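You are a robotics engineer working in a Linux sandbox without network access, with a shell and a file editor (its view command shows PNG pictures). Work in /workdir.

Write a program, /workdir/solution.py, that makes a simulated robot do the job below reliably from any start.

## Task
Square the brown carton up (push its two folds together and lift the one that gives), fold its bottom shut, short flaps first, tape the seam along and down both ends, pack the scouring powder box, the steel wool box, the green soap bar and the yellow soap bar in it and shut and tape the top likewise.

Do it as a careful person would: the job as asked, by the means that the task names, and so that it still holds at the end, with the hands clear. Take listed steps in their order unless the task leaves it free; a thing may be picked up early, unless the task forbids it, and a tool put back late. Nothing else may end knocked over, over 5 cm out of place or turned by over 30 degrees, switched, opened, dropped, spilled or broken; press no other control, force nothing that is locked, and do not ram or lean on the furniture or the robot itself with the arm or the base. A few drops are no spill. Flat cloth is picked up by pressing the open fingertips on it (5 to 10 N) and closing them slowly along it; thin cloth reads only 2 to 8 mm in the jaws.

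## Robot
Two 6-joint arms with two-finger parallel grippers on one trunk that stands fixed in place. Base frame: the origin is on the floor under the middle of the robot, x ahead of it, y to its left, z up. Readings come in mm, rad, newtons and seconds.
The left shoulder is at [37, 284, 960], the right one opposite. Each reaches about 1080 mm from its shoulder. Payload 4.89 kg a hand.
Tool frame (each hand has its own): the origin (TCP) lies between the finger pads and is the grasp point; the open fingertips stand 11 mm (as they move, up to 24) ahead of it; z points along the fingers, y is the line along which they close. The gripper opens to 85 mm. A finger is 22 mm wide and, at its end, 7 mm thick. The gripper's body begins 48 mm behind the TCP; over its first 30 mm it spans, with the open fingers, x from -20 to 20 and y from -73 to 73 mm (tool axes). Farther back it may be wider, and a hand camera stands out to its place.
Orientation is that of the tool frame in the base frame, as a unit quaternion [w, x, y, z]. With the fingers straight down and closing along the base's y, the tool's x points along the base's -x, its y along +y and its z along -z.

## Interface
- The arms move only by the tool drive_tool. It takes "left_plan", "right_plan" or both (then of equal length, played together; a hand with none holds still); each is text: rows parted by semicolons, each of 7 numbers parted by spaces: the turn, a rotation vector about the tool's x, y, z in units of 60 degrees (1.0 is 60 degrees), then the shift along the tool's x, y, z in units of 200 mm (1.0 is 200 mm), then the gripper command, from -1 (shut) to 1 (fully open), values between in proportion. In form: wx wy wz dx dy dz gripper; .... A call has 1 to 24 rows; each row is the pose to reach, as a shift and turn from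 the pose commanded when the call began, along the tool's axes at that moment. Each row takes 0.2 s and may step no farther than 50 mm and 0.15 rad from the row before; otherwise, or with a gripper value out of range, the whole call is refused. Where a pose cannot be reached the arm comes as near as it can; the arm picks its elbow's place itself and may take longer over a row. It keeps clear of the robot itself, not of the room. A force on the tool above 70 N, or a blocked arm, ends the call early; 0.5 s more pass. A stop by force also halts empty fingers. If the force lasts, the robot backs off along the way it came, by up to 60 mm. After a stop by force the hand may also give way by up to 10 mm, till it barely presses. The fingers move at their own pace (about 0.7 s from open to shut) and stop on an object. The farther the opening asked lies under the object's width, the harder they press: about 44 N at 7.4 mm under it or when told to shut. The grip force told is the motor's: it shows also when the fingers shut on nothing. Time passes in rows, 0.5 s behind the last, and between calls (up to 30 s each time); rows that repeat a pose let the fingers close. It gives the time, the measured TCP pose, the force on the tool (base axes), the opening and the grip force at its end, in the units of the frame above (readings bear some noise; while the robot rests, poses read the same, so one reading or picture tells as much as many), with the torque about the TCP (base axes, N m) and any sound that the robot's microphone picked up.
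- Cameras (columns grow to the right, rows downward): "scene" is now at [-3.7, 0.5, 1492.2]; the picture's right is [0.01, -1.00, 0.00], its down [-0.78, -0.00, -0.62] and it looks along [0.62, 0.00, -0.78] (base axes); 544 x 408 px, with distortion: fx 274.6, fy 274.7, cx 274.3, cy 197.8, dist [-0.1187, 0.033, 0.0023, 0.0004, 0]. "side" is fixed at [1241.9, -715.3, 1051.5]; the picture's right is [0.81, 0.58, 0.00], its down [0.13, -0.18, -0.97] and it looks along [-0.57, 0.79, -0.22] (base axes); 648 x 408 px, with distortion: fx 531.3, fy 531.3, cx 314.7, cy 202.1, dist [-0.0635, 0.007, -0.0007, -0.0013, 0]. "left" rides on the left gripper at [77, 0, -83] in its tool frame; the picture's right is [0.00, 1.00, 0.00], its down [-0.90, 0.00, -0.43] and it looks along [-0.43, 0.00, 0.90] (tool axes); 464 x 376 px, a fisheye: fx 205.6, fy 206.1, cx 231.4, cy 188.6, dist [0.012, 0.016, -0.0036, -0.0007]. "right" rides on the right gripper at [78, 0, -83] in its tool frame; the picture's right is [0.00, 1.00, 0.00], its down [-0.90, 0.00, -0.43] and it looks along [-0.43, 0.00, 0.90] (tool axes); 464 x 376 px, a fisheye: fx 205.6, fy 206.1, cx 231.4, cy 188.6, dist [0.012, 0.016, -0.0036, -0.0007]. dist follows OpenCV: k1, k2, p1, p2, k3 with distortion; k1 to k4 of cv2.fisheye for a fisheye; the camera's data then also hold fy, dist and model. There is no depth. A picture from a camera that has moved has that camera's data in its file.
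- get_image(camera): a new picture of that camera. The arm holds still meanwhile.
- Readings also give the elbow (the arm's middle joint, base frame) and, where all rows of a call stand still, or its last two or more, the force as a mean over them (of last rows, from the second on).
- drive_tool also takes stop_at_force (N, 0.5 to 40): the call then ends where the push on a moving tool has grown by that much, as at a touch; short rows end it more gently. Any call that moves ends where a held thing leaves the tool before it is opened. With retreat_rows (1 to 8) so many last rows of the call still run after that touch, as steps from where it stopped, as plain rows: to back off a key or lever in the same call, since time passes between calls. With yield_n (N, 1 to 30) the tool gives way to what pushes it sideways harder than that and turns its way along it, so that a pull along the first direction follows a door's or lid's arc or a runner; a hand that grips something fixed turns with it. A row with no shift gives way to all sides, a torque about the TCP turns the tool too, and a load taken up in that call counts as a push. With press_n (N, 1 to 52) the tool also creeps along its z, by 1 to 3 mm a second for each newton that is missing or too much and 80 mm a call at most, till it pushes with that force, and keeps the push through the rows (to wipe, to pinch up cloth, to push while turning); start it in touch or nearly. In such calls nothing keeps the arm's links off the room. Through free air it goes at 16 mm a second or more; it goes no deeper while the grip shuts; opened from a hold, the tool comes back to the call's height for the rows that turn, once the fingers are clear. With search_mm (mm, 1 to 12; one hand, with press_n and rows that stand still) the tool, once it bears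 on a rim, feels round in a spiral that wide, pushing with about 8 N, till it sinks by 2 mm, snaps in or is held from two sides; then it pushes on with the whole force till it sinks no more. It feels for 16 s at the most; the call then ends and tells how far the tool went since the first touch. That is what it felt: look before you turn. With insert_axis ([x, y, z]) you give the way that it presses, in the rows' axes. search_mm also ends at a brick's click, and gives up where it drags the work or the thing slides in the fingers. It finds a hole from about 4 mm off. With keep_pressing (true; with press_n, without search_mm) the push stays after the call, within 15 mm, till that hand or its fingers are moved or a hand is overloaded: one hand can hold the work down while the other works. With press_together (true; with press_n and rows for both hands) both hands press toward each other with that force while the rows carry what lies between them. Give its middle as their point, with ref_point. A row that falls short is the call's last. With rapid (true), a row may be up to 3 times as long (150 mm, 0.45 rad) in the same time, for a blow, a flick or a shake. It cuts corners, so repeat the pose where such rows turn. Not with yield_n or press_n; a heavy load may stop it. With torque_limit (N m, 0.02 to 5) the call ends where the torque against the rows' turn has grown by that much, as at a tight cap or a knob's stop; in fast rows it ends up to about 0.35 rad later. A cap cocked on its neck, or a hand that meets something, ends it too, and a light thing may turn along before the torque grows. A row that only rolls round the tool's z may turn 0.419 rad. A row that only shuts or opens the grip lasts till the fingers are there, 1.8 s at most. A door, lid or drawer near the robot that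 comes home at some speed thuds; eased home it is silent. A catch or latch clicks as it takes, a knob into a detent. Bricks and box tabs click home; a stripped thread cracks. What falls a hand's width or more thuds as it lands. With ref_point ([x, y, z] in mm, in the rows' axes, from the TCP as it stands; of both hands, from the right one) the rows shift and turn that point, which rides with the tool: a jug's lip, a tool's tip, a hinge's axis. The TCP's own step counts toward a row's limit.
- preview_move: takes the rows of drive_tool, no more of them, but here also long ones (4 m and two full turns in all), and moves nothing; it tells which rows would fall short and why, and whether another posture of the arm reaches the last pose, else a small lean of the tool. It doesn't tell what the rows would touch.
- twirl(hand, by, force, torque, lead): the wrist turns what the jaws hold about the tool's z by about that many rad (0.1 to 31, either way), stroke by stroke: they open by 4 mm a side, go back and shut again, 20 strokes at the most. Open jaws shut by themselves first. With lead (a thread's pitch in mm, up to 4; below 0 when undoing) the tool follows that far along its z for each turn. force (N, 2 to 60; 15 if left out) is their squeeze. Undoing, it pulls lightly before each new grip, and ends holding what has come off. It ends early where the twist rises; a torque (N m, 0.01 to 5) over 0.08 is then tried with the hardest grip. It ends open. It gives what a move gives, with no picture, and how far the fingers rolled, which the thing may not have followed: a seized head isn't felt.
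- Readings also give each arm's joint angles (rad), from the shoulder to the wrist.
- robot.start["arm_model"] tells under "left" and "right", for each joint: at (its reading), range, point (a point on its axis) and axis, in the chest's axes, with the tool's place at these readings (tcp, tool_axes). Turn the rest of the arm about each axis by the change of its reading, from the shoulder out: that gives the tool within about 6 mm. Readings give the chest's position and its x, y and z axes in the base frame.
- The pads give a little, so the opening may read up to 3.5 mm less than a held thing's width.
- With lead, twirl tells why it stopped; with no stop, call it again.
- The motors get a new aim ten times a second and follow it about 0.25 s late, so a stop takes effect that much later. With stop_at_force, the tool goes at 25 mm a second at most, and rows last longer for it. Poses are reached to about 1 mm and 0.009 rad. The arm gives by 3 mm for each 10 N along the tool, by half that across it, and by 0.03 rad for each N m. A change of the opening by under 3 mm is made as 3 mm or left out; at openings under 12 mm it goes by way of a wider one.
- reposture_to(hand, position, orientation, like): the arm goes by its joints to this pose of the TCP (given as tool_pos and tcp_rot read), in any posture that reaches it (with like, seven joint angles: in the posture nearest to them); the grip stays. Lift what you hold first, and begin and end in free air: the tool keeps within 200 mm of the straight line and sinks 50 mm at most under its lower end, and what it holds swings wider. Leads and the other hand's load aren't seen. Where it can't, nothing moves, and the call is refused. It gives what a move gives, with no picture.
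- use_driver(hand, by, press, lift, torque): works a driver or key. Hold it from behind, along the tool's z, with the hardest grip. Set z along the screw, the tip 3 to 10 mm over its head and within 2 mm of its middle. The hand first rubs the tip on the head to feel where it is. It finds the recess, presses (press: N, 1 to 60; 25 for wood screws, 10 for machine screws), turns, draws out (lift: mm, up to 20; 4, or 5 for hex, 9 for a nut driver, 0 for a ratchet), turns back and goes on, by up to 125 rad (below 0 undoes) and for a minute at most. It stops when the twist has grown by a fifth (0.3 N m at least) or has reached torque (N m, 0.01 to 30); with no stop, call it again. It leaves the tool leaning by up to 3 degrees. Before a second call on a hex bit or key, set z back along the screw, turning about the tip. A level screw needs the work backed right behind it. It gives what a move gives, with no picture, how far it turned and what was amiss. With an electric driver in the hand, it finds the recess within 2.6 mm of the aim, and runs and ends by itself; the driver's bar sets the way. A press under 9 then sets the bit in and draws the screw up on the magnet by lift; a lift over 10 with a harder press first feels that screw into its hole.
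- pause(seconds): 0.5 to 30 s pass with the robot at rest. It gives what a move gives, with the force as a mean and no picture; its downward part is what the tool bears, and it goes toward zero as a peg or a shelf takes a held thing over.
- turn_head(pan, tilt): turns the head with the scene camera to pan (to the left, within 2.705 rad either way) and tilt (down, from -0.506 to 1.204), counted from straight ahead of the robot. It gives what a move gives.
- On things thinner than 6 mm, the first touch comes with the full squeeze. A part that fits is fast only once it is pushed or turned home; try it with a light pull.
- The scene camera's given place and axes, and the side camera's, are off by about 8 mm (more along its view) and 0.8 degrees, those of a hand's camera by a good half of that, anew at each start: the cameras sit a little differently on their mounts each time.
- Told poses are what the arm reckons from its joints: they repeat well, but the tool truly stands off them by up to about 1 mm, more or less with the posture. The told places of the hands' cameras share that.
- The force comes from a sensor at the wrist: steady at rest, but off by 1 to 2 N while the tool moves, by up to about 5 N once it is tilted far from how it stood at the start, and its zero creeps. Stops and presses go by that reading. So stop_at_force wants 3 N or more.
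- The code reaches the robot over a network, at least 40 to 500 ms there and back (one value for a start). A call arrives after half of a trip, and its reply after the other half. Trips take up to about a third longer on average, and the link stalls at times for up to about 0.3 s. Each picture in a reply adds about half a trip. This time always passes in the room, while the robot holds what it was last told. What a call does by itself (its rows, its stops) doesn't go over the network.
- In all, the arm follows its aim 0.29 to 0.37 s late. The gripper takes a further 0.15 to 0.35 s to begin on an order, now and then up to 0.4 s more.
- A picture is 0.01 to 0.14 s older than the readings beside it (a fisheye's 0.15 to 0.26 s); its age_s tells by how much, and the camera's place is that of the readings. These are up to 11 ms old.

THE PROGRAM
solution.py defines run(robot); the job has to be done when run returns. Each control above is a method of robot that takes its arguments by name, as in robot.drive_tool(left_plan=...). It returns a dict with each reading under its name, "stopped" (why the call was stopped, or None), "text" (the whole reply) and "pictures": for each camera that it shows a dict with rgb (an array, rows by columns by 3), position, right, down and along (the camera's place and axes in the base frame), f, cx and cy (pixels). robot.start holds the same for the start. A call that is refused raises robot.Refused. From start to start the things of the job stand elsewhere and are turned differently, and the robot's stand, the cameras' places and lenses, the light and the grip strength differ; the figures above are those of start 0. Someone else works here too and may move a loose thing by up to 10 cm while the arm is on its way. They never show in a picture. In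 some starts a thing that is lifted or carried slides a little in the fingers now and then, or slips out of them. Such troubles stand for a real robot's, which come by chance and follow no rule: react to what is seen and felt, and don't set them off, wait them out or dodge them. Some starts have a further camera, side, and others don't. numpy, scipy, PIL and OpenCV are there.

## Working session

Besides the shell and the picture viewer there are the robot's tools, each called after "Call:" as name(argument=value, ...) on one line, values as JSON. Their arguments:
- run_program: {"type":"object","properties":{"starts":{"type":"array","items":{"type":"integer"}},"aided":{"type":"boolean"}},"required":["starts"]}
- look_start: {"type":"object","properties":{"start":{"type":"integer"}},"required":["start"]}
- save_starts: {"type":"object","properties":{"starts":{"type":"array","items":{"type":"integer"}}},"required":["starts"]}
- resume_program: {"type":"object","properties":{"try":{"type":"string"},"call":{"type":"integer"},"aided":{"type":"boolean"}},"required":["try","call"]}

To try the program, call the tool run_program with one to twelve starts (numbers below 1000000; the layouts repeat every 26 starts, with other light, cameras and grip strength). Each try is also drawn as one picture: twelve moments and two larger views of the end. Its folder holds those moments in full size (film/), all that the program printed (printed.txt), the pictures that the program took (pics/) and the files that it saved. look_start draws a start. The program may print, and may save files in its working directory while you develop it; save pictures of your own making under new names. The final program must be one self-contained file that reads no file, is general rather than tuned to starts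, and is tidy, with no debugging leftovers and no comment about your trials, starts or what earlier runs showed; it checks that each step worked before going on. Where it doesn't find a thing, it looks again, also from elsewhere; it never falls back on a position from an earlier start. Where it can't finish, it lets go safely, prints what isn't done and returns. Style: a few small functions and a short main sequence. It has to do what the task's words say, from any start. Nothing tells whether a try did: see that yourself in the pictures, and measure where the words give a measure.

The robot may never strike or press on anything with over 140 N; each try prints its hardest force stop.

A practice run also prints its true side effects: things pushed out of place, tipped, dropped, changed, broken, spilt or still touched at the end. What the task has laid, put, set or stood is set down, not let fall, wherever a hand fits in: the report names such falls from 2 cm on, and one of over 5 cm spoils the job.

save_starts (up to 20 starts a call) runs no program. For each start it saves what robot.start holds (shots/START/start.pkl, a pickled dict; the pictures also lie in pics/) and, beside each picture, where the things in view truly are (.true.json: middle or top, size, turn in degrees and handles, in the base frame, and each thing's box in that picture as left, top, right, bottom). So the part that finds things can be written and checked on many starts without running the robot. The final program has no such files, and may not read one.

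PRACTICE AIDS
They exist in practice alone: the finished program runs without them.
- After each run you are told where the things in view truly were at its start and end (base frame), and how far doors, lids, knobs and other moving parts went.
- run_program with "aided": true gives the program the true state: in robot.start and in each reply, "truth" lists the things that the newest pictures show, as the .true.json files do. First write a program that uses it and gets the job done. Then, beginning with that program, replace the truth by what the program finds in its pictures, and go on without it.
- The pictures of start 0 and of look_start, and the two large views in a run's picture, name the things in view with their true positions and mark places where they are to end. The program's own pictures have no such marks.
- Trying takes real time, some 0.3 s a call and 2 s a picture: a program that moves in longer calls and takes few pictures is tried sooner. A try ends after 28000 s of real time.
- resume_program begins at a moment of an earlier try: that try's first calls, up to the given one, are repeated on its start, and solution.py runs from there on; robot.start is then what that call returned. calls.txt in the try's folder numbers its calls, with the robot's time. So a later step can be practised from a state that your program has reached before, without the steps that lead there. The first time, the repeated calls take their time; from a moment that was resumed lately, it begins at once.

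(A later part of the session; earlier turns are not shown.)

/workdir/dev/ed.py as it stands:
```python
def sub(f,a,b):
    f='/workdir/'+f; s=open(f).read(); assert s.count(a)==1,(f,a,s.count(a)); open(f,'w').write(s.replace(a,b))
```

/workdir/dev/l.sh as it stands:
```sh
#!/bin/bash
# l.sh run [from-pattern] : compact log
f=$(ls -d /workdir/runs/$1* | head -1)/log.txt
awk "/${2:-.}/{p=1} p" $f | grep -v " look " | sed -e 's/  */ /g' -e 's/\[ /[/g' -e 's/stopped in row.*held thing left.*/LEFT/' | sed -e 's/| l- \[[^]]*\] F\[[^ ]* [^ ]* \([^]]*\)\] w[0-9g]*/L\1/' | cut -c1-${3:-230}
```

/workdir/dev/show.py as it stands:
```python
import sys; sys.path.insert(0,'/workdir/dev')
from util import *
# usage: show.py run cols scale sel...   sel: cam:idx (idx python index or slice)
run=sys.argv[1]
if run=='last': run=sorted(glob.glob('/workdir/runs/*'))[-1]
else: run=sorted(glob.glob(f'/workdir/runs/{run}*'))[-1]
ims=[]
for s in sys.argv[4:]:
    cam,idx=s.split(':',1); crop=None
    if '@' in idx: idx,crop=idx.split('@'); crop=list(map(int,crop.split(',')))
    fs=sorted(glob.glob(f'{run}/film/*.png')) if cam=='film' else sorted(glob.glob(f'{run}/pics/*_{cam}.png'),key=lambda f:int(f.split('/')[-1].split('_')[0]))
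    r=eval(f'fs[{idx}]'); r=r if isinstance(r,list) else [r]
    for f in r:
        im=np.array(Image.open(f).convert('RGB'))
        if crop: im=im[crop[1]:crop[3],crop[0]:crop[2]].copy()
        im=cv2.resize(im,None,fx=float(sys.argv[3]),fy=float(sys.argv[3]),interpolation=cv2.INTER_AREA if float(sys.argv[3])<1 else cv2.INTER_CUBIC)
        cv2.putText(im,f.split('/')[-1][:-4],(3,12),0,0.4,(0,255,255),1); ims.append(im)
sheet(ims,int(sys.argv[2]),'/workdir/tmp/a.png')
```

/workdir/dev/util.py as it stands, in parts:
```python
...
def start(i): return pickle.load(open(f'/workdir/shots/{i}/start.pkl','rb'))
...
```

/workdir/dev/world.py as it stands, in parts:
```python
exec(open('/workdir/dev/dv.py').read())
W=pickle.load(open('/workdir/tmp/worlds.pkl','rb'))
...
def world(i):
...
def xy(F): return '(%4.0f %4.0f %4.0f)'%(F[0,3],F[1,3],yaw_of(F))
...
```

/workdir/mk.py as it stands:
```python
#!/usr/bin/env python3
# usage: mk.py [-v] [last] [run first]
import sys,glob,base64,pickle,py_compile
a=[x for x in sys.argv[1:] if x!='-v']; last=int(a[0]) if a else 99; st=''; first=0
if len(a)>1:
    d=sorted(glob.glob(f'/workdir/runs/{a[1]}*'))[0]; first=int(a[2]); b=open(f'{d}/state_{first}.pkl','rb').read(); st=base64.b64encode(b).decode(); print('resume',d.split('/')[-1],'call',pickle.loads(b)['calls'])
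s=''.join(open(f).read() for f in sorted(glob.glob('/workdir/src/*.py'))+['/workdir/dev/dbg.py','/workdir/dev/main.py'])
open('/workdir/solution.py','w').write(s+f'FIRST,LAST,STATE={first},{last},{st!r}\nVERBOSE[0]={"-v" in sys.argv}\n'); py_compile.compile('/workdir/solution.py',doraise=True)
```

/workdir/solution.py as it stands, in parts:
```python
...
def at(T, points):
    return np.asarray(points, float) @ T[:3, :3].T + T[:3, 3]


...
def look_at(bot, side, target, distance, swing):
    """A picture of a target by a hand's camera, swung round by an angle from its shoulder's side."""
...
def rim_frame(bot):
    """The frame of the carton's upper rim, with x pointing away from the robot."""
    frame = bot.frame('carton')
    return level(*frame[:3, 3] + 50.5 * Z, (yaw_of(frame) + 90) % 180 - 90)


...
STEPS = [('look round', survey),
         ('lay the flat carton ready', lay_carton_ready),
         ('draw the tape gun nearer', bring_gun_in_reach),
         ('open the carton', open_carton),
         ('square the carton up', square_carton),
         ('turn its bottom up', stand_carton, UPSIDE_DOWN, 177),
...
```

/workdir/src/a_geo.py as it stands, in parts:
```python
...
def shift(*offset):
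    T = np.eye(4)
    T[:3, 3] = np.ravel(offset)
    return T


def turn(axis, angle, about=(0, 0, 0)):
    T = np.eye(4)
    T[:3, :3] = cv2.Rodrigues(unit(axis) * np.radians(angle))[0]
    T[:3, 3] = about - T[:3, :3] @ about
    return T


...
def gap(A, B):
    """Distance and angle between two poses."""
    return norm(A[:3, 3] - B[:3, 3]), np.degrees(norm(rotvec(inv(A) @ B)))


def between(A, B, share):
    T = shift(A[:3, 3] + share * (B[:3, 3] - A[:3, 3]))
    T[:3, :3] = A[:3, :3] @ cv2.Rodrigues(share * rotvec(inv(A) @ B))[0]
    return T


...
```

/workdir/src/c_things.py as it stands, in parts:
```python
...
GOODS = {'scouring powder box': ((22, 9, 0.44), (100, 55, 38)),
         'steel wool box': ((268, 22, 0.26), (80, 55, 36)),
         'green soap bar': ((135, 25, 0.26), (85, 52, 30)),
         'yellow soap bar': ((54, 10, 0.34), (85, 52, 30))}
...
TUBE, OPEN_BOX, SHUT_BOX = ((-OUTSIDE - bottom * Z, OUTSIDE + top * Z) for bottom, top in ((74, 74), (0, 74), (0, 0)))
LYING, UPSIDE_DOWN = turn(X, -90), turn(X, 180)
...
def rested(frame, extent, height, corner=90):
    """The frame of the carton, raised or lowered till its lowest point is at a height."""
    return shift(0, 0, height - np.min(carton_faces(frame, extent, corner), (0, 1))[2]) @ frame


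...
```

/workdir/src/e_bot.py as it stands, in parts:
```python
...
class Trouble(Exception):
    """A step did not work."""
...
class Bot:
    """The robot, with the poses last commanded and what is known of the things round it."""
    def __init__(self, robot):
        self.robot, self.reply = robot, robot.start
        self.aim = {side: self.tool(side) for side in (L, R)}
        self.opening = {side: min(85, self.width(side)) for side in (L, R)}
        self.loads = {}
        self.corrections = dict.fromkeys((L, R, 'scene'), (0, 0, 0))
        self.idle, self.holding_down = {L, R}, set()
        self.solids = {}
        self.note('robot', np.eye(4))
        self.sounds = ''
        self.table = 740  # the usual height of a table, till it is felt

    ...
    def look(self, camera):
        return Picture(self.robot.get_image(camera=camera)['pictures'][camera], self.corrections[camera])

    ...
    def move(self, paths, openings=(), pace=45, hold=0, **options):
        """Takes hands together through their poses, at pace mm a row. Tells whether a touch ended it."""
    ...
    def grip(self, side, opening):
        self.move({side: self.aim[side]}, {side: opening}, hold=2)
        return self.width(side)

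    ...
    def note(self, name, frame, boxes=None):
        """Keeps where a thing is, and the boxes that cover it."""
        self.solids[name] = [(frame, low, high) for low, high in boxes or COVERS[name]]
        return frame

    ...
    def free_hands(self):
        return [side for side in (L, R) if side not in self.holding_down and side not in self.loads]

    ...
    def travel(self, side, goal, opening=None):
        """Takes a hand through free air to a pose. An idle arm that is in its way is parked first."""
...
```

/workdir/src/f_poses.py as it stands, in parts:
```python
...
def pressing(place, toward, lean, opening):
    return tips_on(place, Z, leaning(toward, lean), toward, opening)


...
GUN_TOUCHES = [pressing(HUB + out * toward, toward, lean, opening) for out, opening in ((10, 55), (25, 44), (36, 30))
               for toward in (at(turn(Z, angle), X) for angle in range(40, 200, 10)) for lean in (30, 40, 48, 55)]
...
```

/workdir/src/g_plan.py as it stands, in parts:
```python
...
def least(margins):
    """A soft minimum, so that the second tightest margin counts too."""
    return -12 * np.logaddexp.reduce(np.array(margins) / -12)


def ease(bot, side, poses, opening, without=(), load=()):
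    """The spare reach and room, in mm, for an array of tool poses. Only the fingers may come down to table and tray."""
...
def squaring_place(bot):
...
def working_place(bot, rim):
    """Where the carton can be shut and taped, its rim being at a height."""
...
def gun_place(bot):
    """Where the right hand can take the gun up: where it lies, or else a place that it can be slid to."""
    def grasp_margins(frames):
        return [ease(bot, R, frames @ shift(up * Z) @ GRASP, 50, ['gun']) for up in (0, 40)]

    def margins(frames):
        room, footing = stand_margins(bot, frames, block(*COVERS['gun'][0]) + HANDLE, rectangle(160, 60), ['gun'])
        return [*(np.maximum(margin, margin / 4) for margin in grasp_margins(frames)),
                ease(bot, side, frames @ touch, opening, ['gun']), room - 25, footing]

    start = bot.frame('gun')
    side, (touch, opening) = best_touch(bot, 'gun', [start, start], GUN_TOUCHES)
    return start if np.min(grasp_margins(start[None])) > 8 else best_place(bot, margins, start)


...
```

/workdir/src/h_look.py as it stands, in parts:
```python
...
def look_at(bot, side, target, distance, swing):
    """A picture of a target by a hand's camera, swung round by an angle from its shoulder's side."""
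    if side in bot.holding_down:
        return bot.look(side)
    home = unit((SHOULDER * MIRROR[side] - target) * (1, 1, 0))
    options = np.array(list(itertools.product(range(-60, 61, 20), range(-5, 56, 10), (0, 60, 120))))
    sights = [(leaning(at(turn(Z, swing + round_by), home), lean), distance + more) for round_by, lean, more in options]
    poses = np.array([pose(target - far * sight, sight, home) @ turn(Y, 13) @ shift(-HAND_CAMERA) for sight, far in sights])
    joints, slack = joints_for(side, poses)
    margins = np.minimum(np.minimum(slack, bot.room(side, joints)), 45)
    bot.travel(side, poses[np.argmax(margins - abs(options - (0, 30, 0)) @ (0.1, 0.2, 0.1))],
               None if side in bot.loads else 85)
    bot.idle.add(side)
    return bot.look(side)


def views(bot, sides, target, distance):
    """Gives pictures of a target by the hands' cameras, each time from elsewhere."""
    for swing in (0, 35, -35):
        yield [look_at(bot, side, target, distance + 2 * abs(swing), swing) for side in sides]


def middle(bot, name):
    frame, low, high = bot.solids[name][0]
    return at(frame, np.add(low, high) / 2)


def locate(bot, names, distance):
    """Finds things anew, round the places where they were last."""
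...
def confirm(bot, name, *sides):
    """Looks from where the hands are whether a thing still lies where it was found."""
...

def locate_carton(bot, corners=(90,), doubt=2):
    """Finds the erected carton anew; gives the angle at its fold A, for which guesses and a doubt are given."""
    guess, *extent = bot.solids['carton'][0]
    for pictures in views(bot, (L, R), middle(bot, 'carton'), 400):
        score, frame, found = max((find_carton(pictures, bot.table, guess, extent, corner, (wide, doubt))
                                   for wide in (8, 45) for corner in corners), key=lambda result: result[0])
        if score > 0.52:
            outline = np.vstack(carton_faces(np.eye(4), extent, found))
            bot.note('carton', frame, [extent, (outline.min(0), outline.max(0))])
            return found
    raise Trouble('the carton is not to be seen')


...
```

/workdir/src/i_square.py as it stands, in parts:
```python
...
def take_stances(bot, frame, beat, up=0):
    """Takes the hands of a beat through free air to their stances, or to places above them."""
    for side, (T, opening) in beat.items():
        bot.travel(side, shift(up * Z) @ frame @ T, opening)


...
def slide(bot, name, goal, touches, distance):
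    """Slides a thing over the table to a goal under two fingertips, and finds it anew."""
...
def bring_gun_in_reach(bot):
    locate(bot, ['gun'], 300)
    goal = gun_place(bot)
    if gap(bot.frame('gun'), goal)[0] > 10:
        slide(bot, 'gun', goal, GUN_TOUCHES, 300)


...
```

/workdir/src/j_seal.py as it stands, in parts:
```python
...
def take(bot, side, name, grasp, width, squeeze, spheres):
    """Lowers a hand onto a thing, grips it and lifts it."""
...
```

```bash
cd /workdir && dev/l.sh 047 "STEP" 150
```

```text
STEP 9 tape the bottom call 154 t=391
#155 t=396 L11.8 | r9 [906 -4 992] F[-0.6 0.8 0.4] w85 
 find gun 0.68 (1001 3 58.4) 
#157 t=401 L11.6 | r6 [993 -13 831] F[-1. 1.2 1.1] w30 
#158 t=403 L7.5 | r1 [993 -14 814] F[-0.5 0.9 0.8] w30 touch 
#159 t=404 L7.7 | r1 [993 -14 813] F[0.3 1. 8.3] w30 
#160 t=406 L7.9 | r9 [966 -101 813] F[-0.3 4.8 7.8] w30 
#161 t=407 L7.7 | r1 [966 -102 828] F[-1. 0.9 -0.1] w30 
#162 t=412 L7.8 | r6 [906 -5 992] F[-0.3 0.1 0. ] w85 
 find gun 0.78 (974 -86 57.3) 
#164 t=417 L8.3 | r20 [968 -131 817] F[-0.4 0.6 0.4] w50 
 find gun 0.71 (976 -86 57.0) e(0 3 -0.0)
#166 t=418 L8.5 | r1 [969 -132 812] F[-0.6 0.9 0.4] w50 
#167 t=421 L8.4 | r2 [969 -132 768] F[-0.6 0.7 0.5] w50 
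#168 t=423 L7.8 | r3 [970 -133 767] F[0.7 0.8 0.3] w22g44 
#169 t=425 L8.3 | r6 [969 -132 817] F[-0.5 0.5 -4.2] w22g43 
#170 t=426 | l1 [652 9 932] F[-5.8 5.1 24.4] w78g12 
#171 t=434 L23.8 | r24 [891 -98 1046] F[-0.8 1.2 -3.7] w22g44 
 in hand 0.5925477 [-0.4 -0.5 0.8]
#173 t=436 L24.1 | r4 [878 -94 1045] F[-0.5 1.2 -3.8] w22g44 
#174 t=437 L24.  | r3 [874 -92 1045] F[-0.6 1. -3.9] w22g44 
#175 t=439 L24.3 | r3 [869 -89 1045] F[0.8 0.5 -3.6] w22g44 
#176 t=440 L24.3 | r3 [866 -88 1045] F[3.1 -0.7 -3.1] w22g43 
#177 t=441 L24.5 | r3 [865 -88 1045] F[3.5 -0.8 -3.4] w22g44 
#178 t=442 L24.3 | r3 [864 -88 1046] F[3.8 -0.9 -3.2] w22g44 
#179 t=444 L24.6 | r4 [864 -87 1060] F[3.8 -1.2 -4.1] w22g43 rip
#180 t=445 L24.3 | r4 [863 -87 1075] F[4. -0.8 -4.3] w22g44 
#181 t=447 L24.1 | r4 [863 -87 1090] F[4.3 -1.1 -4.6] w22g44 rip
#182 t=449 L23.8 | r6 [862 -86 1118] F[-0.9 1.3 -3.7] w22g44 
#183 t=450 L24.5 | r5 [840 -76 1121] F[-0.9 1.3 -3.7] w22g44 
#184 t=452 L24.2 | r3 [840 -76 1116] F[-1. 0.8 -3.9] w22g44 
#185 t=453 L24.7 | r3 [840 -77 1112] F[-1.2 1.5 -3.6] w22g44 
#186 t=454 L23.4 | r3 [840 -77 1112] F[-0.1 1. 3. ] w22g44 rip
#187 t=455 L23.9 | r3 [840 -77 1112] F[-0.3 1.2 3.1] w22g44 
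#188 t=457 L24.2 | r4 [820 -68 1112] F[0. 0.5 4.7] w22g44 rip
#189 t=458 L23.8 | r4 [800 -59 1112] F[0.3 0.7 4.9] w22g44 rip
#190 t=460 | l1 [640 14 957] F[-1.1 1.5 0.2] w74 LEFT
#191 t=460 | l1 [640 14 961] F[-0.6 2.1 -0.2] w74 
#192 t=464 | l12 [741 37 966] F[-1.8 0.7 -1. ] w60 
#193 t=465 | l3 [743 37 937] F[-1.3 0.2 16. ] w61 
#194 t=466 L15.9 | r4 [799 -59 1121] F[-0.7 1.2 -3.8] w22g44 
#195 t=468 L15.9 | r3 [799 -59 1116] F[-0.8 1.3 -3.4] w22g43 
#196 t=469 L15.8 | r3 [799 -59 1112] F[-1. 1.4 -3.7] w22g44 
#197 t=470 L15.6 | r3 [798 -59 1112] F[-0.7 1.3 3.2] w22g44 
#198 t=472 L15.7 | r7 [745 -35 1115] F[-1. 1.6 6.2] w22g44 rip
#199 t=474 L15.5 | r7 [691 -11 1114] F[0.1 0.7 3.7] w22g44 rip
#200 t=476 L15.7 | r7 [639 12 1108] F[-0.2 0.6 4.3] w22g44 rip
#201 t=478 L15.7 | r7 [586 37 1100] F[-0.6 0.8 4.3] w22g43 rip
#202 t=480 L15.7 | r7 [535 60 1088] F[-0.8 0.9 3.5] w22g44 rip
#203 t=483 L15.8 | r7 [465 91 1036] F[-0.9 0.2 -3.5] w22g44 
#204 t=484 L15.8 | r5 [452 97 1011] F[-1.2 0.5 -3.2] w22g44 
#205 t=486 L15.8 | r3 [457 95 1011] F[-1.2 0.5 -3.3] w22g44 
#206 t=487 L15.7 | r3 [461 93 1011] F[-1.5 0.8 -3.3] w22g44 
#207 t=488 L15.7 | r3 [463 93 1011] F[-5.7 2.4 -2.9] w22g44 rip
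#208 t=489 L15.6 | r4 [463 93 996] F[-5.6 2.5 -2.6] w22g44 rip
#209 t=491 L15.8 | r4 [464 92 980] F[-6.4 3.1 -2.4] w22g44 rip
#210 t=492 L16.  | r4 [464 92 968] F[-5.9 2.9 -2.7] w22g44 
#211 t=493 L15.4 | r2 [493 79 1004] F[-1.5 0.8 -3.2] w22g43 
#212 t=494 L16.  | r1 [512 71 1019] F[-1.6 1. -3.4] w22g44 
#213 t=495 L15.9 | r1 [522 67 1026] F[-3.8 2.3 -3.5] w22g44 snap
#214 t=496 L15.5 | r3 [486 82 1046] F[-1. 1.3 -3.6] w22g44 
 sounds 13 1
#215 t=498 | l2 [758 73 976] F[-1.1 0.2 -0.6] w60 
STEP 10 put the tape gun down call 215 t=498
#216 t=501 | l15 [440 330 1090] F[0.1 2. 0.1] w60 
#217 t=510 | r24 [918 3 1041] F[-1.3 0.8 -3.4] w22g44 
#218 t=512 | r9 [969 -132 807] F[-0.9 1.3 -3.8] w22g44 
#219 t=515 | r2 [970 -132 767] F[-0.8 0.5 -1.7] w22g44 touch 
#220 t=516 | r3 [970 -132 767] F[-0.8 1. 0.2] w47 
#221 t=518 | r2 [970 -132 827] F[-0.8 0.8 0.5] w47 
STEP 11 turn the carton upright call 221 t=518
#222 t=545 | l17 [718 112 875] F[-0.7 2. -0.8] w40 
#223 t=553 | r24 [800 -230 821] F[-1. 0.3 0.7] w40 
#224 t=555 | r8 [622 -119 870] F[-1.2 0.4 0.6] w40 
#225 t=557 | l7 [708 90 876] F[3.3 9.6 -0.2] w40 | r7 [633 -96 870] F[-4.5 -6.3 0.4] w40 
#226 t=562 | l19 [750 57 914] F[-1.2 7.6 -0.7] w40 | r19 [777 -141 907] F[0. -5.1 -0.1] w40 
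#227 t=563 | l4 [749 58 905] F[-2.7 8.7 1.4] w40 | r4 [777 -141 898] F[-0.2 -5.5 3.9] w40 
#228 t=565 | l4 [745 82 905] F[-0.8 0.3 -0.7] w40 | r4 [781 -165 897] F[-0.6 1.7 -0.4] w40 
#229 t=570 | l8 [656 -2 1150] F[-0.2 1.3 -0.8] w85 
#231 t=576 | r12 [566 -131 1105] F[-0.5 0.4 0.5] w85 
 carton 0.70 [755.5 -43.5 853.5] corner 89.0 91.3 e [2. -2.5 2.5] babo=90 frbo=90 lebo=90 ribo=90
 carton 0.71 [755.1 -44. 853.9] corner 88.7 91.3 e [1.6 -3. 2.9] babo=90 frbo=90 lebo=90 ribo=90
#233 t=584 | l14 [720 77 897] F[0.1 1.5 -0.2] w40 
#234 t=590 | r12 [766 -171 898] F[-0.7 1.9 0.1] w40 
#235 t=592 | l7 [725 52 898] F[-0.5 9.4 0.8] w41 | r7 [762 -147 897] F[-0.1 -5.8 0.2] w40 
#236 t=596 | l19 [764 11 818] F[1.5 7.3 -1.4] w41 | r19 [713 -185 809] F[-3.9 -5.1 0.4] w41 
#237 t=598 | l4 [764 11 808] F[1.2 5.2 -0.1] w41 | r4 [712 -185 798] F[-3. -3.2 0.3] w41 
#238 t=599 | l4 [769 36 809] F[-1.2 0.2 -0.2] w40 | r4 [706 -209 798] F[-0.9 1.6 -0.3] w40 
#239 t=604 | l10 [636 -27 1125] F[-0.1 1.2 -0.6] w85 
#241 t=610 | r11 [543 -157 1080] F[-0.4 0.6 0.3] w85 
 carton 0.67 [694.5 -71. 790.7] corner 89.9 91.3 e [1.2 3.2 0.7] babo=90 frbo=90 ribo=90
 carton 0.67 [694.7 -70.8 790.7] corner 89.9 91.3 e [1.4 3.4 0.7] babo=90 frbo=90 ribo=90
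#243 t=618 | l11 [699 56 808] F[-1. -0.1 -0.3] w40 
#244 t=623 | r10 [624 -185 801] F[-0.8 1. 0.3] w40 
#245 t=626 | l7 [693 32 808] F[1.3 7.1 -0.6] w40 | r7 [630 -161 801] F[-2.9 -5.3 0. ] w40 
#246 t=628 | l10 [754 56 818] F[1.5 6. -1.3] w40 | r10 [649 -118 811] F[-4.5 -4.9 0. ] w40 
#247 t=630 | l4 [754 55 809] F[2.2 6.4 -0.4] w40 | r4 [650 -118 801] F[-4.6 -4.7 1.3] w40 
#248 t=631 | l4 [766 78 808] F[-1.1 0.4 -0.6] w40 | r4 [638 -141 801] F[-1.1 1.2 0.3] w40 
#249 t=637 | l12 [669 -2 1126] F[0.1 1.5 -0.5] w85 
#251 t=642 | r9 [579 -129 1080] F[-0.8 0.5 0.1] w85 
 carton 0.67 [735.1 -44.2 790.7] corner 90.6 91.3 e [2.4 1.3 0.7] babo=90 frbo=90 ribo=90
 carton 0.67 [735.3 -44.8 790.7] corner 91.3 91.3 e [2.5 0.7 0.7] babo=90 frbo=90 ribo=90
ALL DONE t=642
```

```bash
cd /workdir && ./mk.py 12 047 11; cat >> solution.py <<'E'
def insp(bot):
    rim=rim_frame(bot); bot.robot.get_image(camera='side')
    look_at(bot,L,at(rim,(-114,0,-10)),220,-30); look_at(bot,R,at(rim,(30,0,0)),220,0)
STEPS[11]=('i',insp)
E
```

```text
resume 047_start0 call 221
```

Call:
resume_program(try="047_start0", call=221, aided=true)

```text
start 0: the program ran to its end; ended at 529 s after 5 calls; force stops 0; side effects: none; picture: runs/048_start0/film.png
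truly, at the start (base frame, mm): brown carton middle [721.0, -1.0, 740.0], turned -21.0 degrees; scouring powder box middle [392.0, 129.0, 761.0], turned -12.0 degrees; brown carton inside top [705.0, -42.0, 816.0], turned -21.0 degrees; steel wool box middle [490.0, 111.0, 760.0], turned -8.0 degrees; green soap bar middle [368.0, 8.0, 757.0], turned -9.0 degrees; yellow soap bar middle [467.0, -11.0, 757.0], turned -14.0 degrees; brown carton back bottom flap middle [829.0, -137.0, 749.0], turned to 0.0 degrees (shut 90.0, open 0.0); blue tray middle [429.0, 59.0, 744.0], turned -11.0 degrees; brown carton front bottom flap middle [689.0, -84.0, 740.0], turned to 0.0 degrees (shut 90.0, open 0.0); brown carton right bottom flap middle [863.0, -146.0, 742.0], turned to -0.0 degrees (shut 90.0, open 0.0); brown carton left bottom flap middle [658.0, -67.0, 746.0], turned to 0.0 degrees (shut 90.0, open 0.0); checked towel middle [518.0, 438.0, 763.0], its own corners [[431.0, 485.0, 739.0], [526.0, 427.0, 739.0], [617.0, 388.0, 739.0], [498.0, 525.0, 739.0]], 23% lying open; brown carton left top flap middle [719.0, 91.0, 746.0], turned to 0.0 degrees (shut 90.0, open 0.0); brown carton left wall middle [688.0, 12.0, 746.0], turned to 2.0 degrees (shut 90.0, open 0.0); brown carton front top flap middle [753.0, 82.0, 740.0], turned to 0.0 degrees (shut 90.0, open 0.0); brown carton back wall middle [861.0, -55.0, 749.0], turned to 178.0 degrees (shut 90.0, open 0.0)
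truly, at the end (base frame, mm): brown carton middle [688.0, -89.0, 864.0], turned -24.0 degrees; scouring powder box middle [392.0, 129.0, 761.0], turned -12.0 degrees; brown carton inside top [719.0, -18.0, 909.0], turned -24.0 degrees; steel wool box middle [490.0, 111.0, 760.0], turned -8.0 degrees; green soap bar middle [368.0, 8.0, 757.0], turned -9.0 degrees; yellow soap bar middle [467.0, -11.0, 757.0], turned -14.0 degrees; brown carton left bottom flap middle [650.0, 13.0, 911.0], turned to 90.0 degrees (shut 90.0, open 0.0); brown carton right bottom flap middle [785.0, -48.0, 911.0], turned to 90.0 degrees (shut 90.0, open 0.0); brown carton front bottom flap middle [704.0, -54.0, 915.0], turned to 90.2 degrees (shut 90.0, open 0.0); brown carton back bottom flap middle [731.0, 18.0, 915.0], turned to 90.3 degrees (shut 90.0, open 0.0); brown carton left wall middle [615.0, 28.0, 864.0], turned to 91.3 degrees (shut 90.0, open 0.0); brown carton right wall middle [820.0, -63.0, 864.0], turned to 91.3 degrees (shut 90.0, open 0.0); brown carton back wall middle [747.0, 53.0, 864.0], turned to 88.7 degrees (shut 90.0, open 0.0); brown carton left top flap middle [615.0, 28.0, 779.0], turned to 0.0 degrees (shut 90.0, open 0.0); brown carton right top flap middle [820.0, -63.0, 779.0], turned to 0.0 degrees (shut 90.0, open 0.0); brown carton front top flap middle [688.0, -88.0, 775.0], turned to 0.8 degrees (shut 90.0, open 0.0)
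truly, parts that move: brown carton back bottom flap turns from 90 (shut) to 0 (open) degrees: 0 at the start, 0 to 90.3 on the way, 90.3 at the end; brown carton front bottom flap turns from 90 (shut) to 0 (open) degrees: 0 at the start, 0 to 90.3 on the way, 90.2 at the end; brown carton right bottom flap turns from 90 (shut) to 0 (open) degrees: -0 at the start, -0 to 90 on the way, 90 at the end; brown carton left bottom flap turns from 90 (shut) to 0 (open) degrees: 0 at the start, 0 to 90 on the way, 90 at the end; brown carton left top flap turns from 90 (shut) to 0 (open) degrees: 0 at the start, 0 to 0 on the way, 0 at the end; brown carton left wall turns from 90 (shut) to 0 (open) degrees: 2 at the start, 2 to 91.4 on the way, 91.3 at the end; brown carton front top flap turns from 90 (shut) to 0 (open) degrees: 0 at the start, 0 to 1.2 on the way, 0.8 at the end; brown carton back wall turns from 90 (shut) to 0 (open) degrees: 178 at the start, 88.6 to 178 on the way, 88.7 at the end
ALL DONE t=529
```

```bash
cd /workdir && python3 dev/show.py 048 3 1.5 side:-1@150,80,500,380 left:-1 right:-1
```

```text
(no output)
```

View /workdir/tmp/a.png

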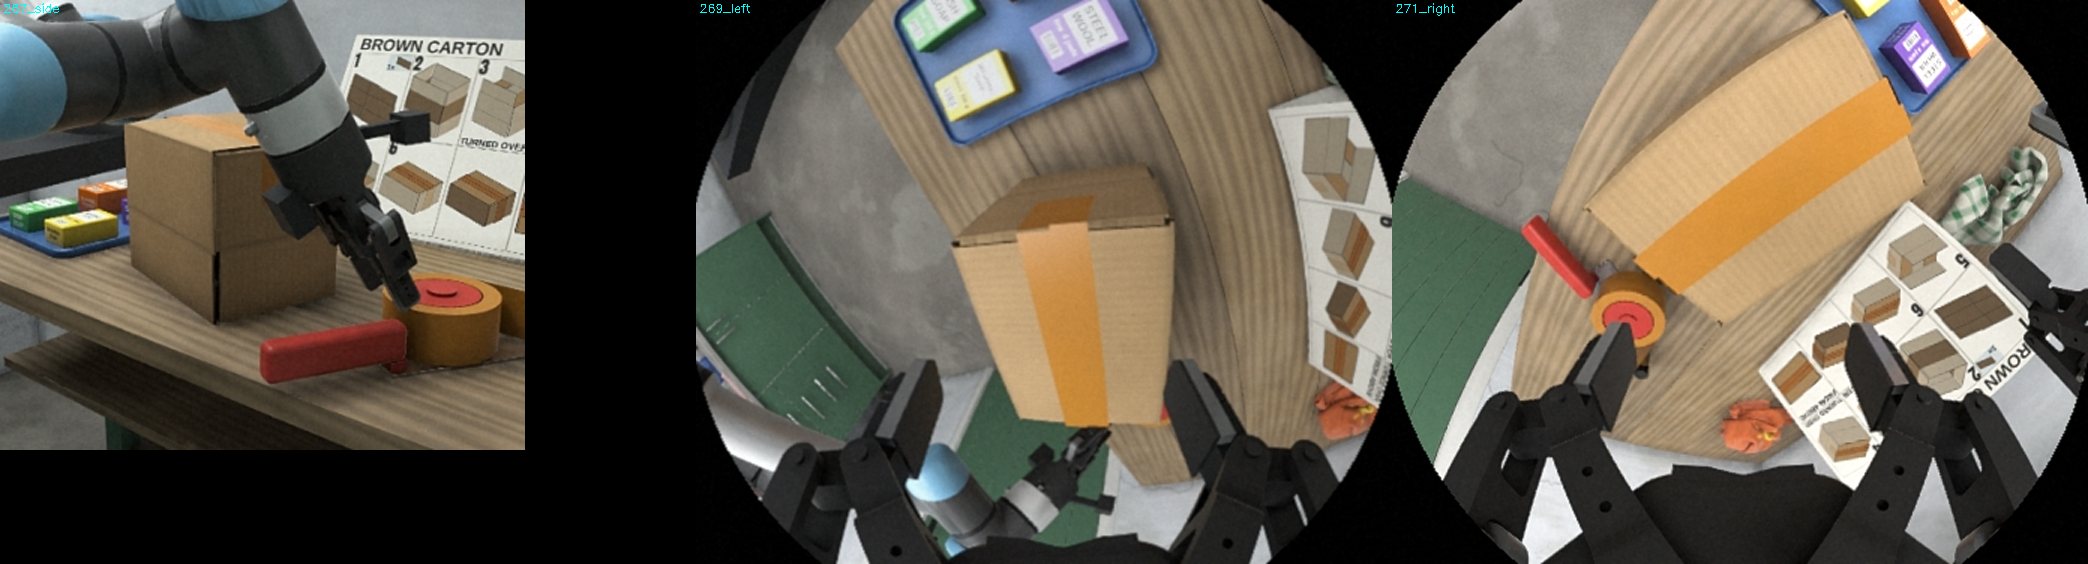

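```bash
cd /workdir && ls runs/047*/film; python3 dev/show.py 048 3 5 side:-1@270,150,370,260; python3 - <<'E'
from PIL import Image
import glob
a=Image.open('/workdir/tmp/a.png'); fs=sorted(glob.glob('/workdir/runs/047*/pics/*_right.png'))+sorted(glob.glob('/workdir/runs/047*/pics/*_left.png')); print(fs)
b=Image.open([f for f in fs if 'right' in f][-3]).resize((696,564))
c=Image.new('RGB',(500+696,564)); c.paste(a,(0,0)); c.paste(b,(500,0)); c.save('/workdir/tmp/a.png')
E
```

```text
00_391s.png
01_417s.png
02_440s.png
03_463s.png
04_488s.png
05_515s.png
06_515s.png
07_545s.png
08_576s.png
09_610s.png
10_642s.png
11_642s.png
['/workdir/runs/047_start0/pics/193_right.png', '/workdir/runs/047_start0/pics/195_right.png', '/workdir/runs/047_start0/pics/202_right.png', '/workdir/runs/047_start0/pics/205_right.png', '/workdir/runs/047_start0/pics/212_right.png', '/workdir/runs/047_start0/pics/278_right.png', '/workdir/runs/047_start0/pics/289_right.png', '/workdir/runs/047_start0/pics/299_right.png', '/workdir/runs/047_start0/pics/275_left.png', '/workdir/runs/047_start0/pics/286_left.png', '/workdir/runs/047_start0/pics/297_left.png']
```

View /workdir/tmp/a.png

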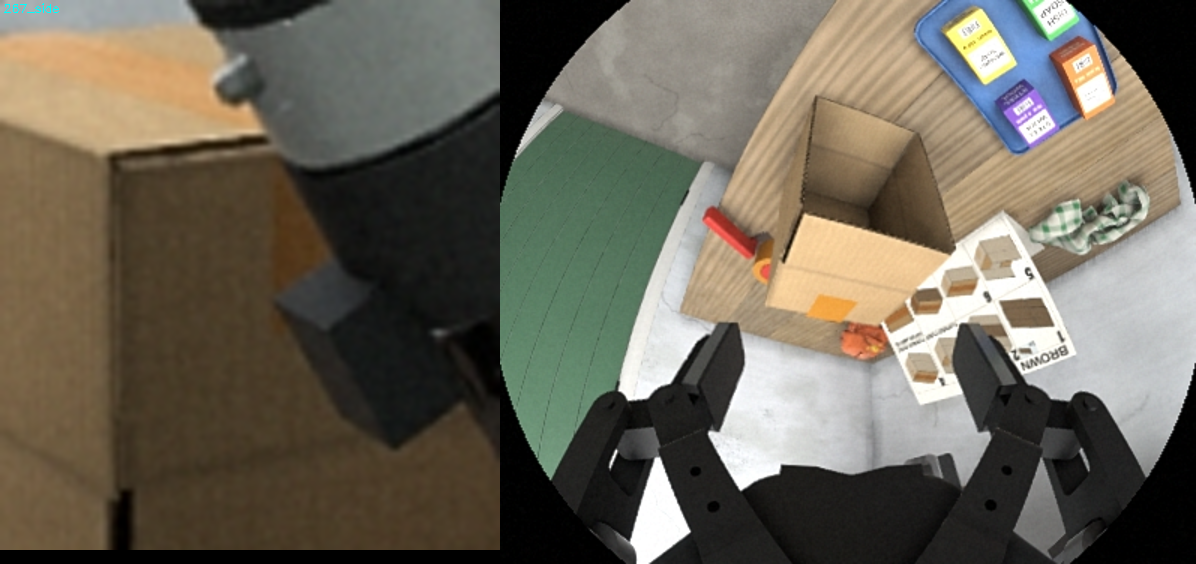

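```bash
cd /workdir
cat > src/k_pack.py <<'E'
# ---------------------------------------------------------------- packing

# The goods go in two stacks on the carton's middle line: distance along it, and height over the table.
SLOTS = dict(zip(GOODS, ((-48, 8), (54, 8), (-48, 46), (54, 44))))
WALLS = [((x, -95, -103), (x + 4, 95, 76)) for x in (-114, 110)] + [((-114, y, -103), (114, y + 4, 76)) for y in (-99, 95)]


def slot_of(bot, name):
    along, height = SLOTS[name]
    return rim_frame(bot) @ shift(along, 0, height - 103)


def best_grasp(bot, name, sides):
    """The hand and the grasp for a good, and whether it goes into its slot turned round."""
    options = list(itertools.product(range(-18, 19, 6), range(-35, 36, 5), (0, 180), (0, 180)))
    grasps = np.array([turn(Z, flip) @ shift(along, 0, 10) @ pressing((0, 0, 0), X, lean, 55)[0]
                       for along, lean, flip, _ in options])
    turns = np.array([turn(Z, option[3]) for option in options])
    bot.note('walls', rim_frame(bot), WALLS)
    margins = [least([ease(bot, side, shift(up * Z) @ frame @ grasps, 65, [name, 'carton'])
                      for frame in (bot.frame(name), slot_of(bot, name) @ turns) for up in (0, 100, 200)])
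               for side in sides]
    del bot.solids['walls']
    merits = np.minimum(margins, 12) + np.divide(margins, 4) - abs(np.array(options)) @ (0.15, 0.05, 0, 0)
    hand, best = divmod(merits.argmax(), len(options))
    log('   grasp', sides[hand], options[best], '%.0f' % margins[hand][best])
    return sides[hand], grasps[best], turns[best]


def pack(bot, name):
    length, width, height = GOODS[name][1]
    locate(bot, [name], 300)
    side, grasp, _ = best_grasp(bot, name, (L, R))
    take_stances(bot, bot.frame(name), {side: (grasp, width + 20)}, up=70)
    confirm(bot, name, side)
    side, grasp, turned = best_grasp(bot, name, [side])
    take_stances(bot, bot.frame(name), {side: (grasp, width + 20)}, up=45)
    spheres = np.c_[at(inv(grasp), [(x * (length / 2 - 22), 0, height / 2) for x in (-1, 1)]), [35, 35]]
    take(bot, side, name, grasp, width, 2.5, spheres)
    over = shift((205 - SLOTS[name][1]) * Z)
    bot.travel(side, over @ slot_of(bot, name) @ turned @ grasp)
    locate_carton(bot, sides=[side])
    goal = slot_of(bot, name) @ turned @ grasp
    bot.move({side: over @ goal})
    bot.move({side: shift(-15 * Z) @ goal}, stop_at_force=4)
    log('   set at %.1f' % (bot.aim[side] - goal)[2, 3])
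    if gap(bot.aim[side], goal)[0] > 12:
        raise Trouble(f'the {name} does not go down into the carton')
    del bot.loads[side]
    bot.grip(side, width + 9)
    bot.move({side: over @ goal}, pace=25)
    bot.idle.add(side)
    bot.look(side)


def return_gun(bot):
    """Slides the tape gun back to where it lay at first."""
    locate(bot, ['gun'], 300)
    for _ in range(3):
        distance, angle = gap(bot.frame('gun'), bot.gun_home)
        log('   gun from home %.0f %.0f' % (distance, angle))
        if distance < 35 and angle < 20:
            return
        slide(bot, 'gun', between(bot.gun_home, bot.frame('gun'), min(20 / distance, 10 / (angle + 1))), GUN_TOUCHES, 300)
    raise Trouble('the tape gun is not back in its place')


E
cat > tmp/e.py <<'E'
import sys,re; sys.path.insert(0,'/workdir/dev')
from ed import sub
sub('src/h_look.py',"    if side in bot.holding_down:\n","    if side not in bot.free_hands():\n")
sub('src/h_look.py',"def locate_carton(bot, corners=(90,), doubt=2):","def locate_carton(bot, corners=(90,), doubt=2, sides=(L, R)):")
sub('src/h_look.py',"views(bot, (L, R), middle(bot, 'carton'), 400)","views(bot, sides, middle(bot, 'carton'), 400)")
sub('src/g_plan.py',"grasp_margins(start[None])) > 8","grasp_margins(start[None])) > 3")
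sub('src/i_square.py',"""    goal = gun_place(bot)
""","""    if bot.gun_home is None:
        bot.gun_home = bot.frame('gun')
    goal = gun_place(bot)
""")
sub('src/e_bot.py',"        self.sounds = ''\n","        self.sounds, self.gun_home = '', None\n")
sub('src/z_main.py',"""         ]
""","""         *[('pack the ' + name, pack, name) for name in GOODS],
         ('bring the tape gun in reach again', bring_gun_in_reach),
         ('fold the top flaps', fold_flaps),
         ('shut the top', shut_flaps, SHUT_BOX),
         ('tape the top', tape_seam),
         ('put the tape gun down again', put_back, R),
         ('slide the tape gun back', return_gun),
         ('clear the hands', Bot.park, L, R)]
""")
E
python3 tmp/e.py; cat > tmp/t.py <<'E'
exec(open('/workdir/dev/world.py').read())
def log(*a): print(*a[1:],end=' |')
for i in range(0,26):
    bot,w=world(i); F=squaring_place(bot); bot.note('flat carton',F); bot.note('gun',gun_place(bot)); del bot.solids['flat carton']
    bot.note('carton',F@shift(110,0,79)@LYING,[OPEN_BOX]); K=rested(working_place(bot,103),OPEN_BOX,bot.table); bot.note('carton',K,[OPEN_BOX]); print(i,xy(K),end='')
    for n in GOODS: best_grasp(bot,n,(L,R)); del bot.solids[n]
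    print()
E
python3 tmp/t.py
```

```text
0 ( 732  -46  -28)right (0, 15, 180, 180) 9 |right (0, 15, 0, 180) 12 |right (0, 15, 0, 0) 13 |right (0, 15, 0, 180) 16 |
1 ( 771 -165  -20)right (0, 15, 180, 180) 8 |right (0, 15, 180, 0) 3 |right (0, 15, 180, 180) 13 |right (-18, -30, 0, 0) -1 |
2 ( 748  -59  -23)right (0, 15, 180, 180) 9 |right (0, 15, 0, 180) 12 |right (0, 15, 0, 0) 13 |right (0, 15, 0, 180) 16 |
3 ( 753 -153  -24)right (0, 15, 180, 180) 9 |right (0, 15, 180, 0) 5 |right (0, 15, 180, 180) 13 |right (0, 15, 180, 0) 13 |
4 ( 724 -135  -30)right (0, 15, 180, 180) 9 |right (0, 15, 0, 180) 12 |right (0, 15, 0, 0) 13 |right (0, 15, 0, 180) 15 |
5 ( 710  -40  -37)right (0, 15, 180, 180) 9 |right (0, 15, 0, 180) 12 |right (0, 15, 0, 0) 13 |right (0, 15, 0, 180) 14 |
6 ( 761  -52  -25)right (0, 15, 180, 180) 9 |right (0, 15, 0, 180) 12 |right (0, 15, 0, 0) 13 |right (0, 15, 0, 180) 16 |
7 ( 726  -82  -27)right (0, 15, 180, 180) 9 |right (0, 15, 0, 180) 12 |right (0, 15, 0, 0) 13 |right (0, 15, 0, 180) 16 |
8 ( 707   70  -21)right (0, 15, 180, 180) 8 |right (6, 15, 180, 0) 13 |right (0, 15, 0, 0) 11 |right (0, 15, 0, 180) 15 |
9 ( 762 -143  -17)left (12, 5, 180, 0) -8 |left (6, 20, 180, 0) -4 |right (0, 15, 180, 180) -0 |right (0, 15, 180, 0) -7 |
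10 ( 735 -146  -25)left (12, 5, 180, 0) -8 |left (6, 20, 180, 0) 1 |right (0, 20, 180, 180) -3 |right (0, 15, 180, 0) 3 |
11 ( 744   18  -27)right (0, 15, 180, 180) 9 |right (6, 15, 180, 0) 13 |right (0, 15, 0, 0) 12 |left (0, 15, 0, 180) 16 |
12 ( 702   77  -20)right (0, 15, 180, 180) 8 |right (6, 15, 180, 0) 13 |right (0, 15, 0, 0) 11 |left (0, 15, 0, 180) 16 |
13 ( 721   16  -37)right (0, 15, 180, 180) 9 |right (0, 15, 0, 180) 12 |right (0, 15, 0, 0) 13 |right (0, 15, 0, 180) 12 |
14 ( 711  -95  -28)right (0, 15, 180, 180) 9 |right (0, 15, 0, 180) 12 |right (0, 15, 0, 0) 13 |right (0, 15, 0, 180) 16 |
15 ( 703   91  -20)right (0, 15, 180, 180) 8 |right (6, 15, 180, 0) 12 |left (0, -30, 180, 0) 12 |left (0, 15, 0, 180) 13 |
16 ( 748 -127  -26)right (0, 15, 180, 180) 9 |right (6, 15, 180, 0) 10 |right (0, 15, 180, 180) 13 |right (0, 15, 180, 0) 15 |
17 ( 730   -7  -20)right (0, 15, 180, 180) 9 |right (0, 15, 0, 180) 12 |right (0, 15, 0, 0) 13 |right (0, 15, 0, 180) 16 |
18 ( 792 -118  -19)left (12, 5, 180, 0) -10 |left (6, 20, 180, 0) -3 |left (0, 10, 180, 0) -7 |right (0, 15, 180, 0) -6 |
19 ( 787 -104  -20)left (12, 5, 180, 0) -8 |left (6, 20, 180, 0) 0 |left (12, 5, 180, 0) -5 |right (0, 15, 180, 0) -4 |
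20 ( 783 -129  -17)left (0, 10, 180, 0) -13 |left (6, 20, 180, 0) -4 |left (0, 10, 180, 0) -7 |right (0, 15, 180, 0) -1 |
21 ( 730 -116  -26)right (0, 15, 180, 180) 9 |right (0, 15, 0, 180) 12 |right (0, 15, 0, 0) 13 |right (0, 15, 0, 180) 16 |
22 ( 731 -147  -26)right (0, 15, 180, 180) 9 |right (12, 10, 180, 0) 7 |right (0, 15, 180, 180) 13 |right (0, 15, 180, 0) 15 |
23 ( 722  -32  -16)right (0, 15, 180, 180) 9 |right (0, 15, 0, 180) 12 |right (0, 15, 0, 0) 13 |right (0, 15, 0, 180) 16 |
24 ( 766 -151  -21)right (0, 15, 180, 180) 9 |right (12, 10, 180, 0) 9 |right (0, 15, 180, 180) 13 |right (0, 20, 180, 0) 13 |
25 ( 794 -140  -17)left (0, 10, 180, 0) -12 |left (-18, -30, 0, 0) -6 |right (0, 15, 180, 180) -2 |right (0, 10, 180, 0) -12 |
```

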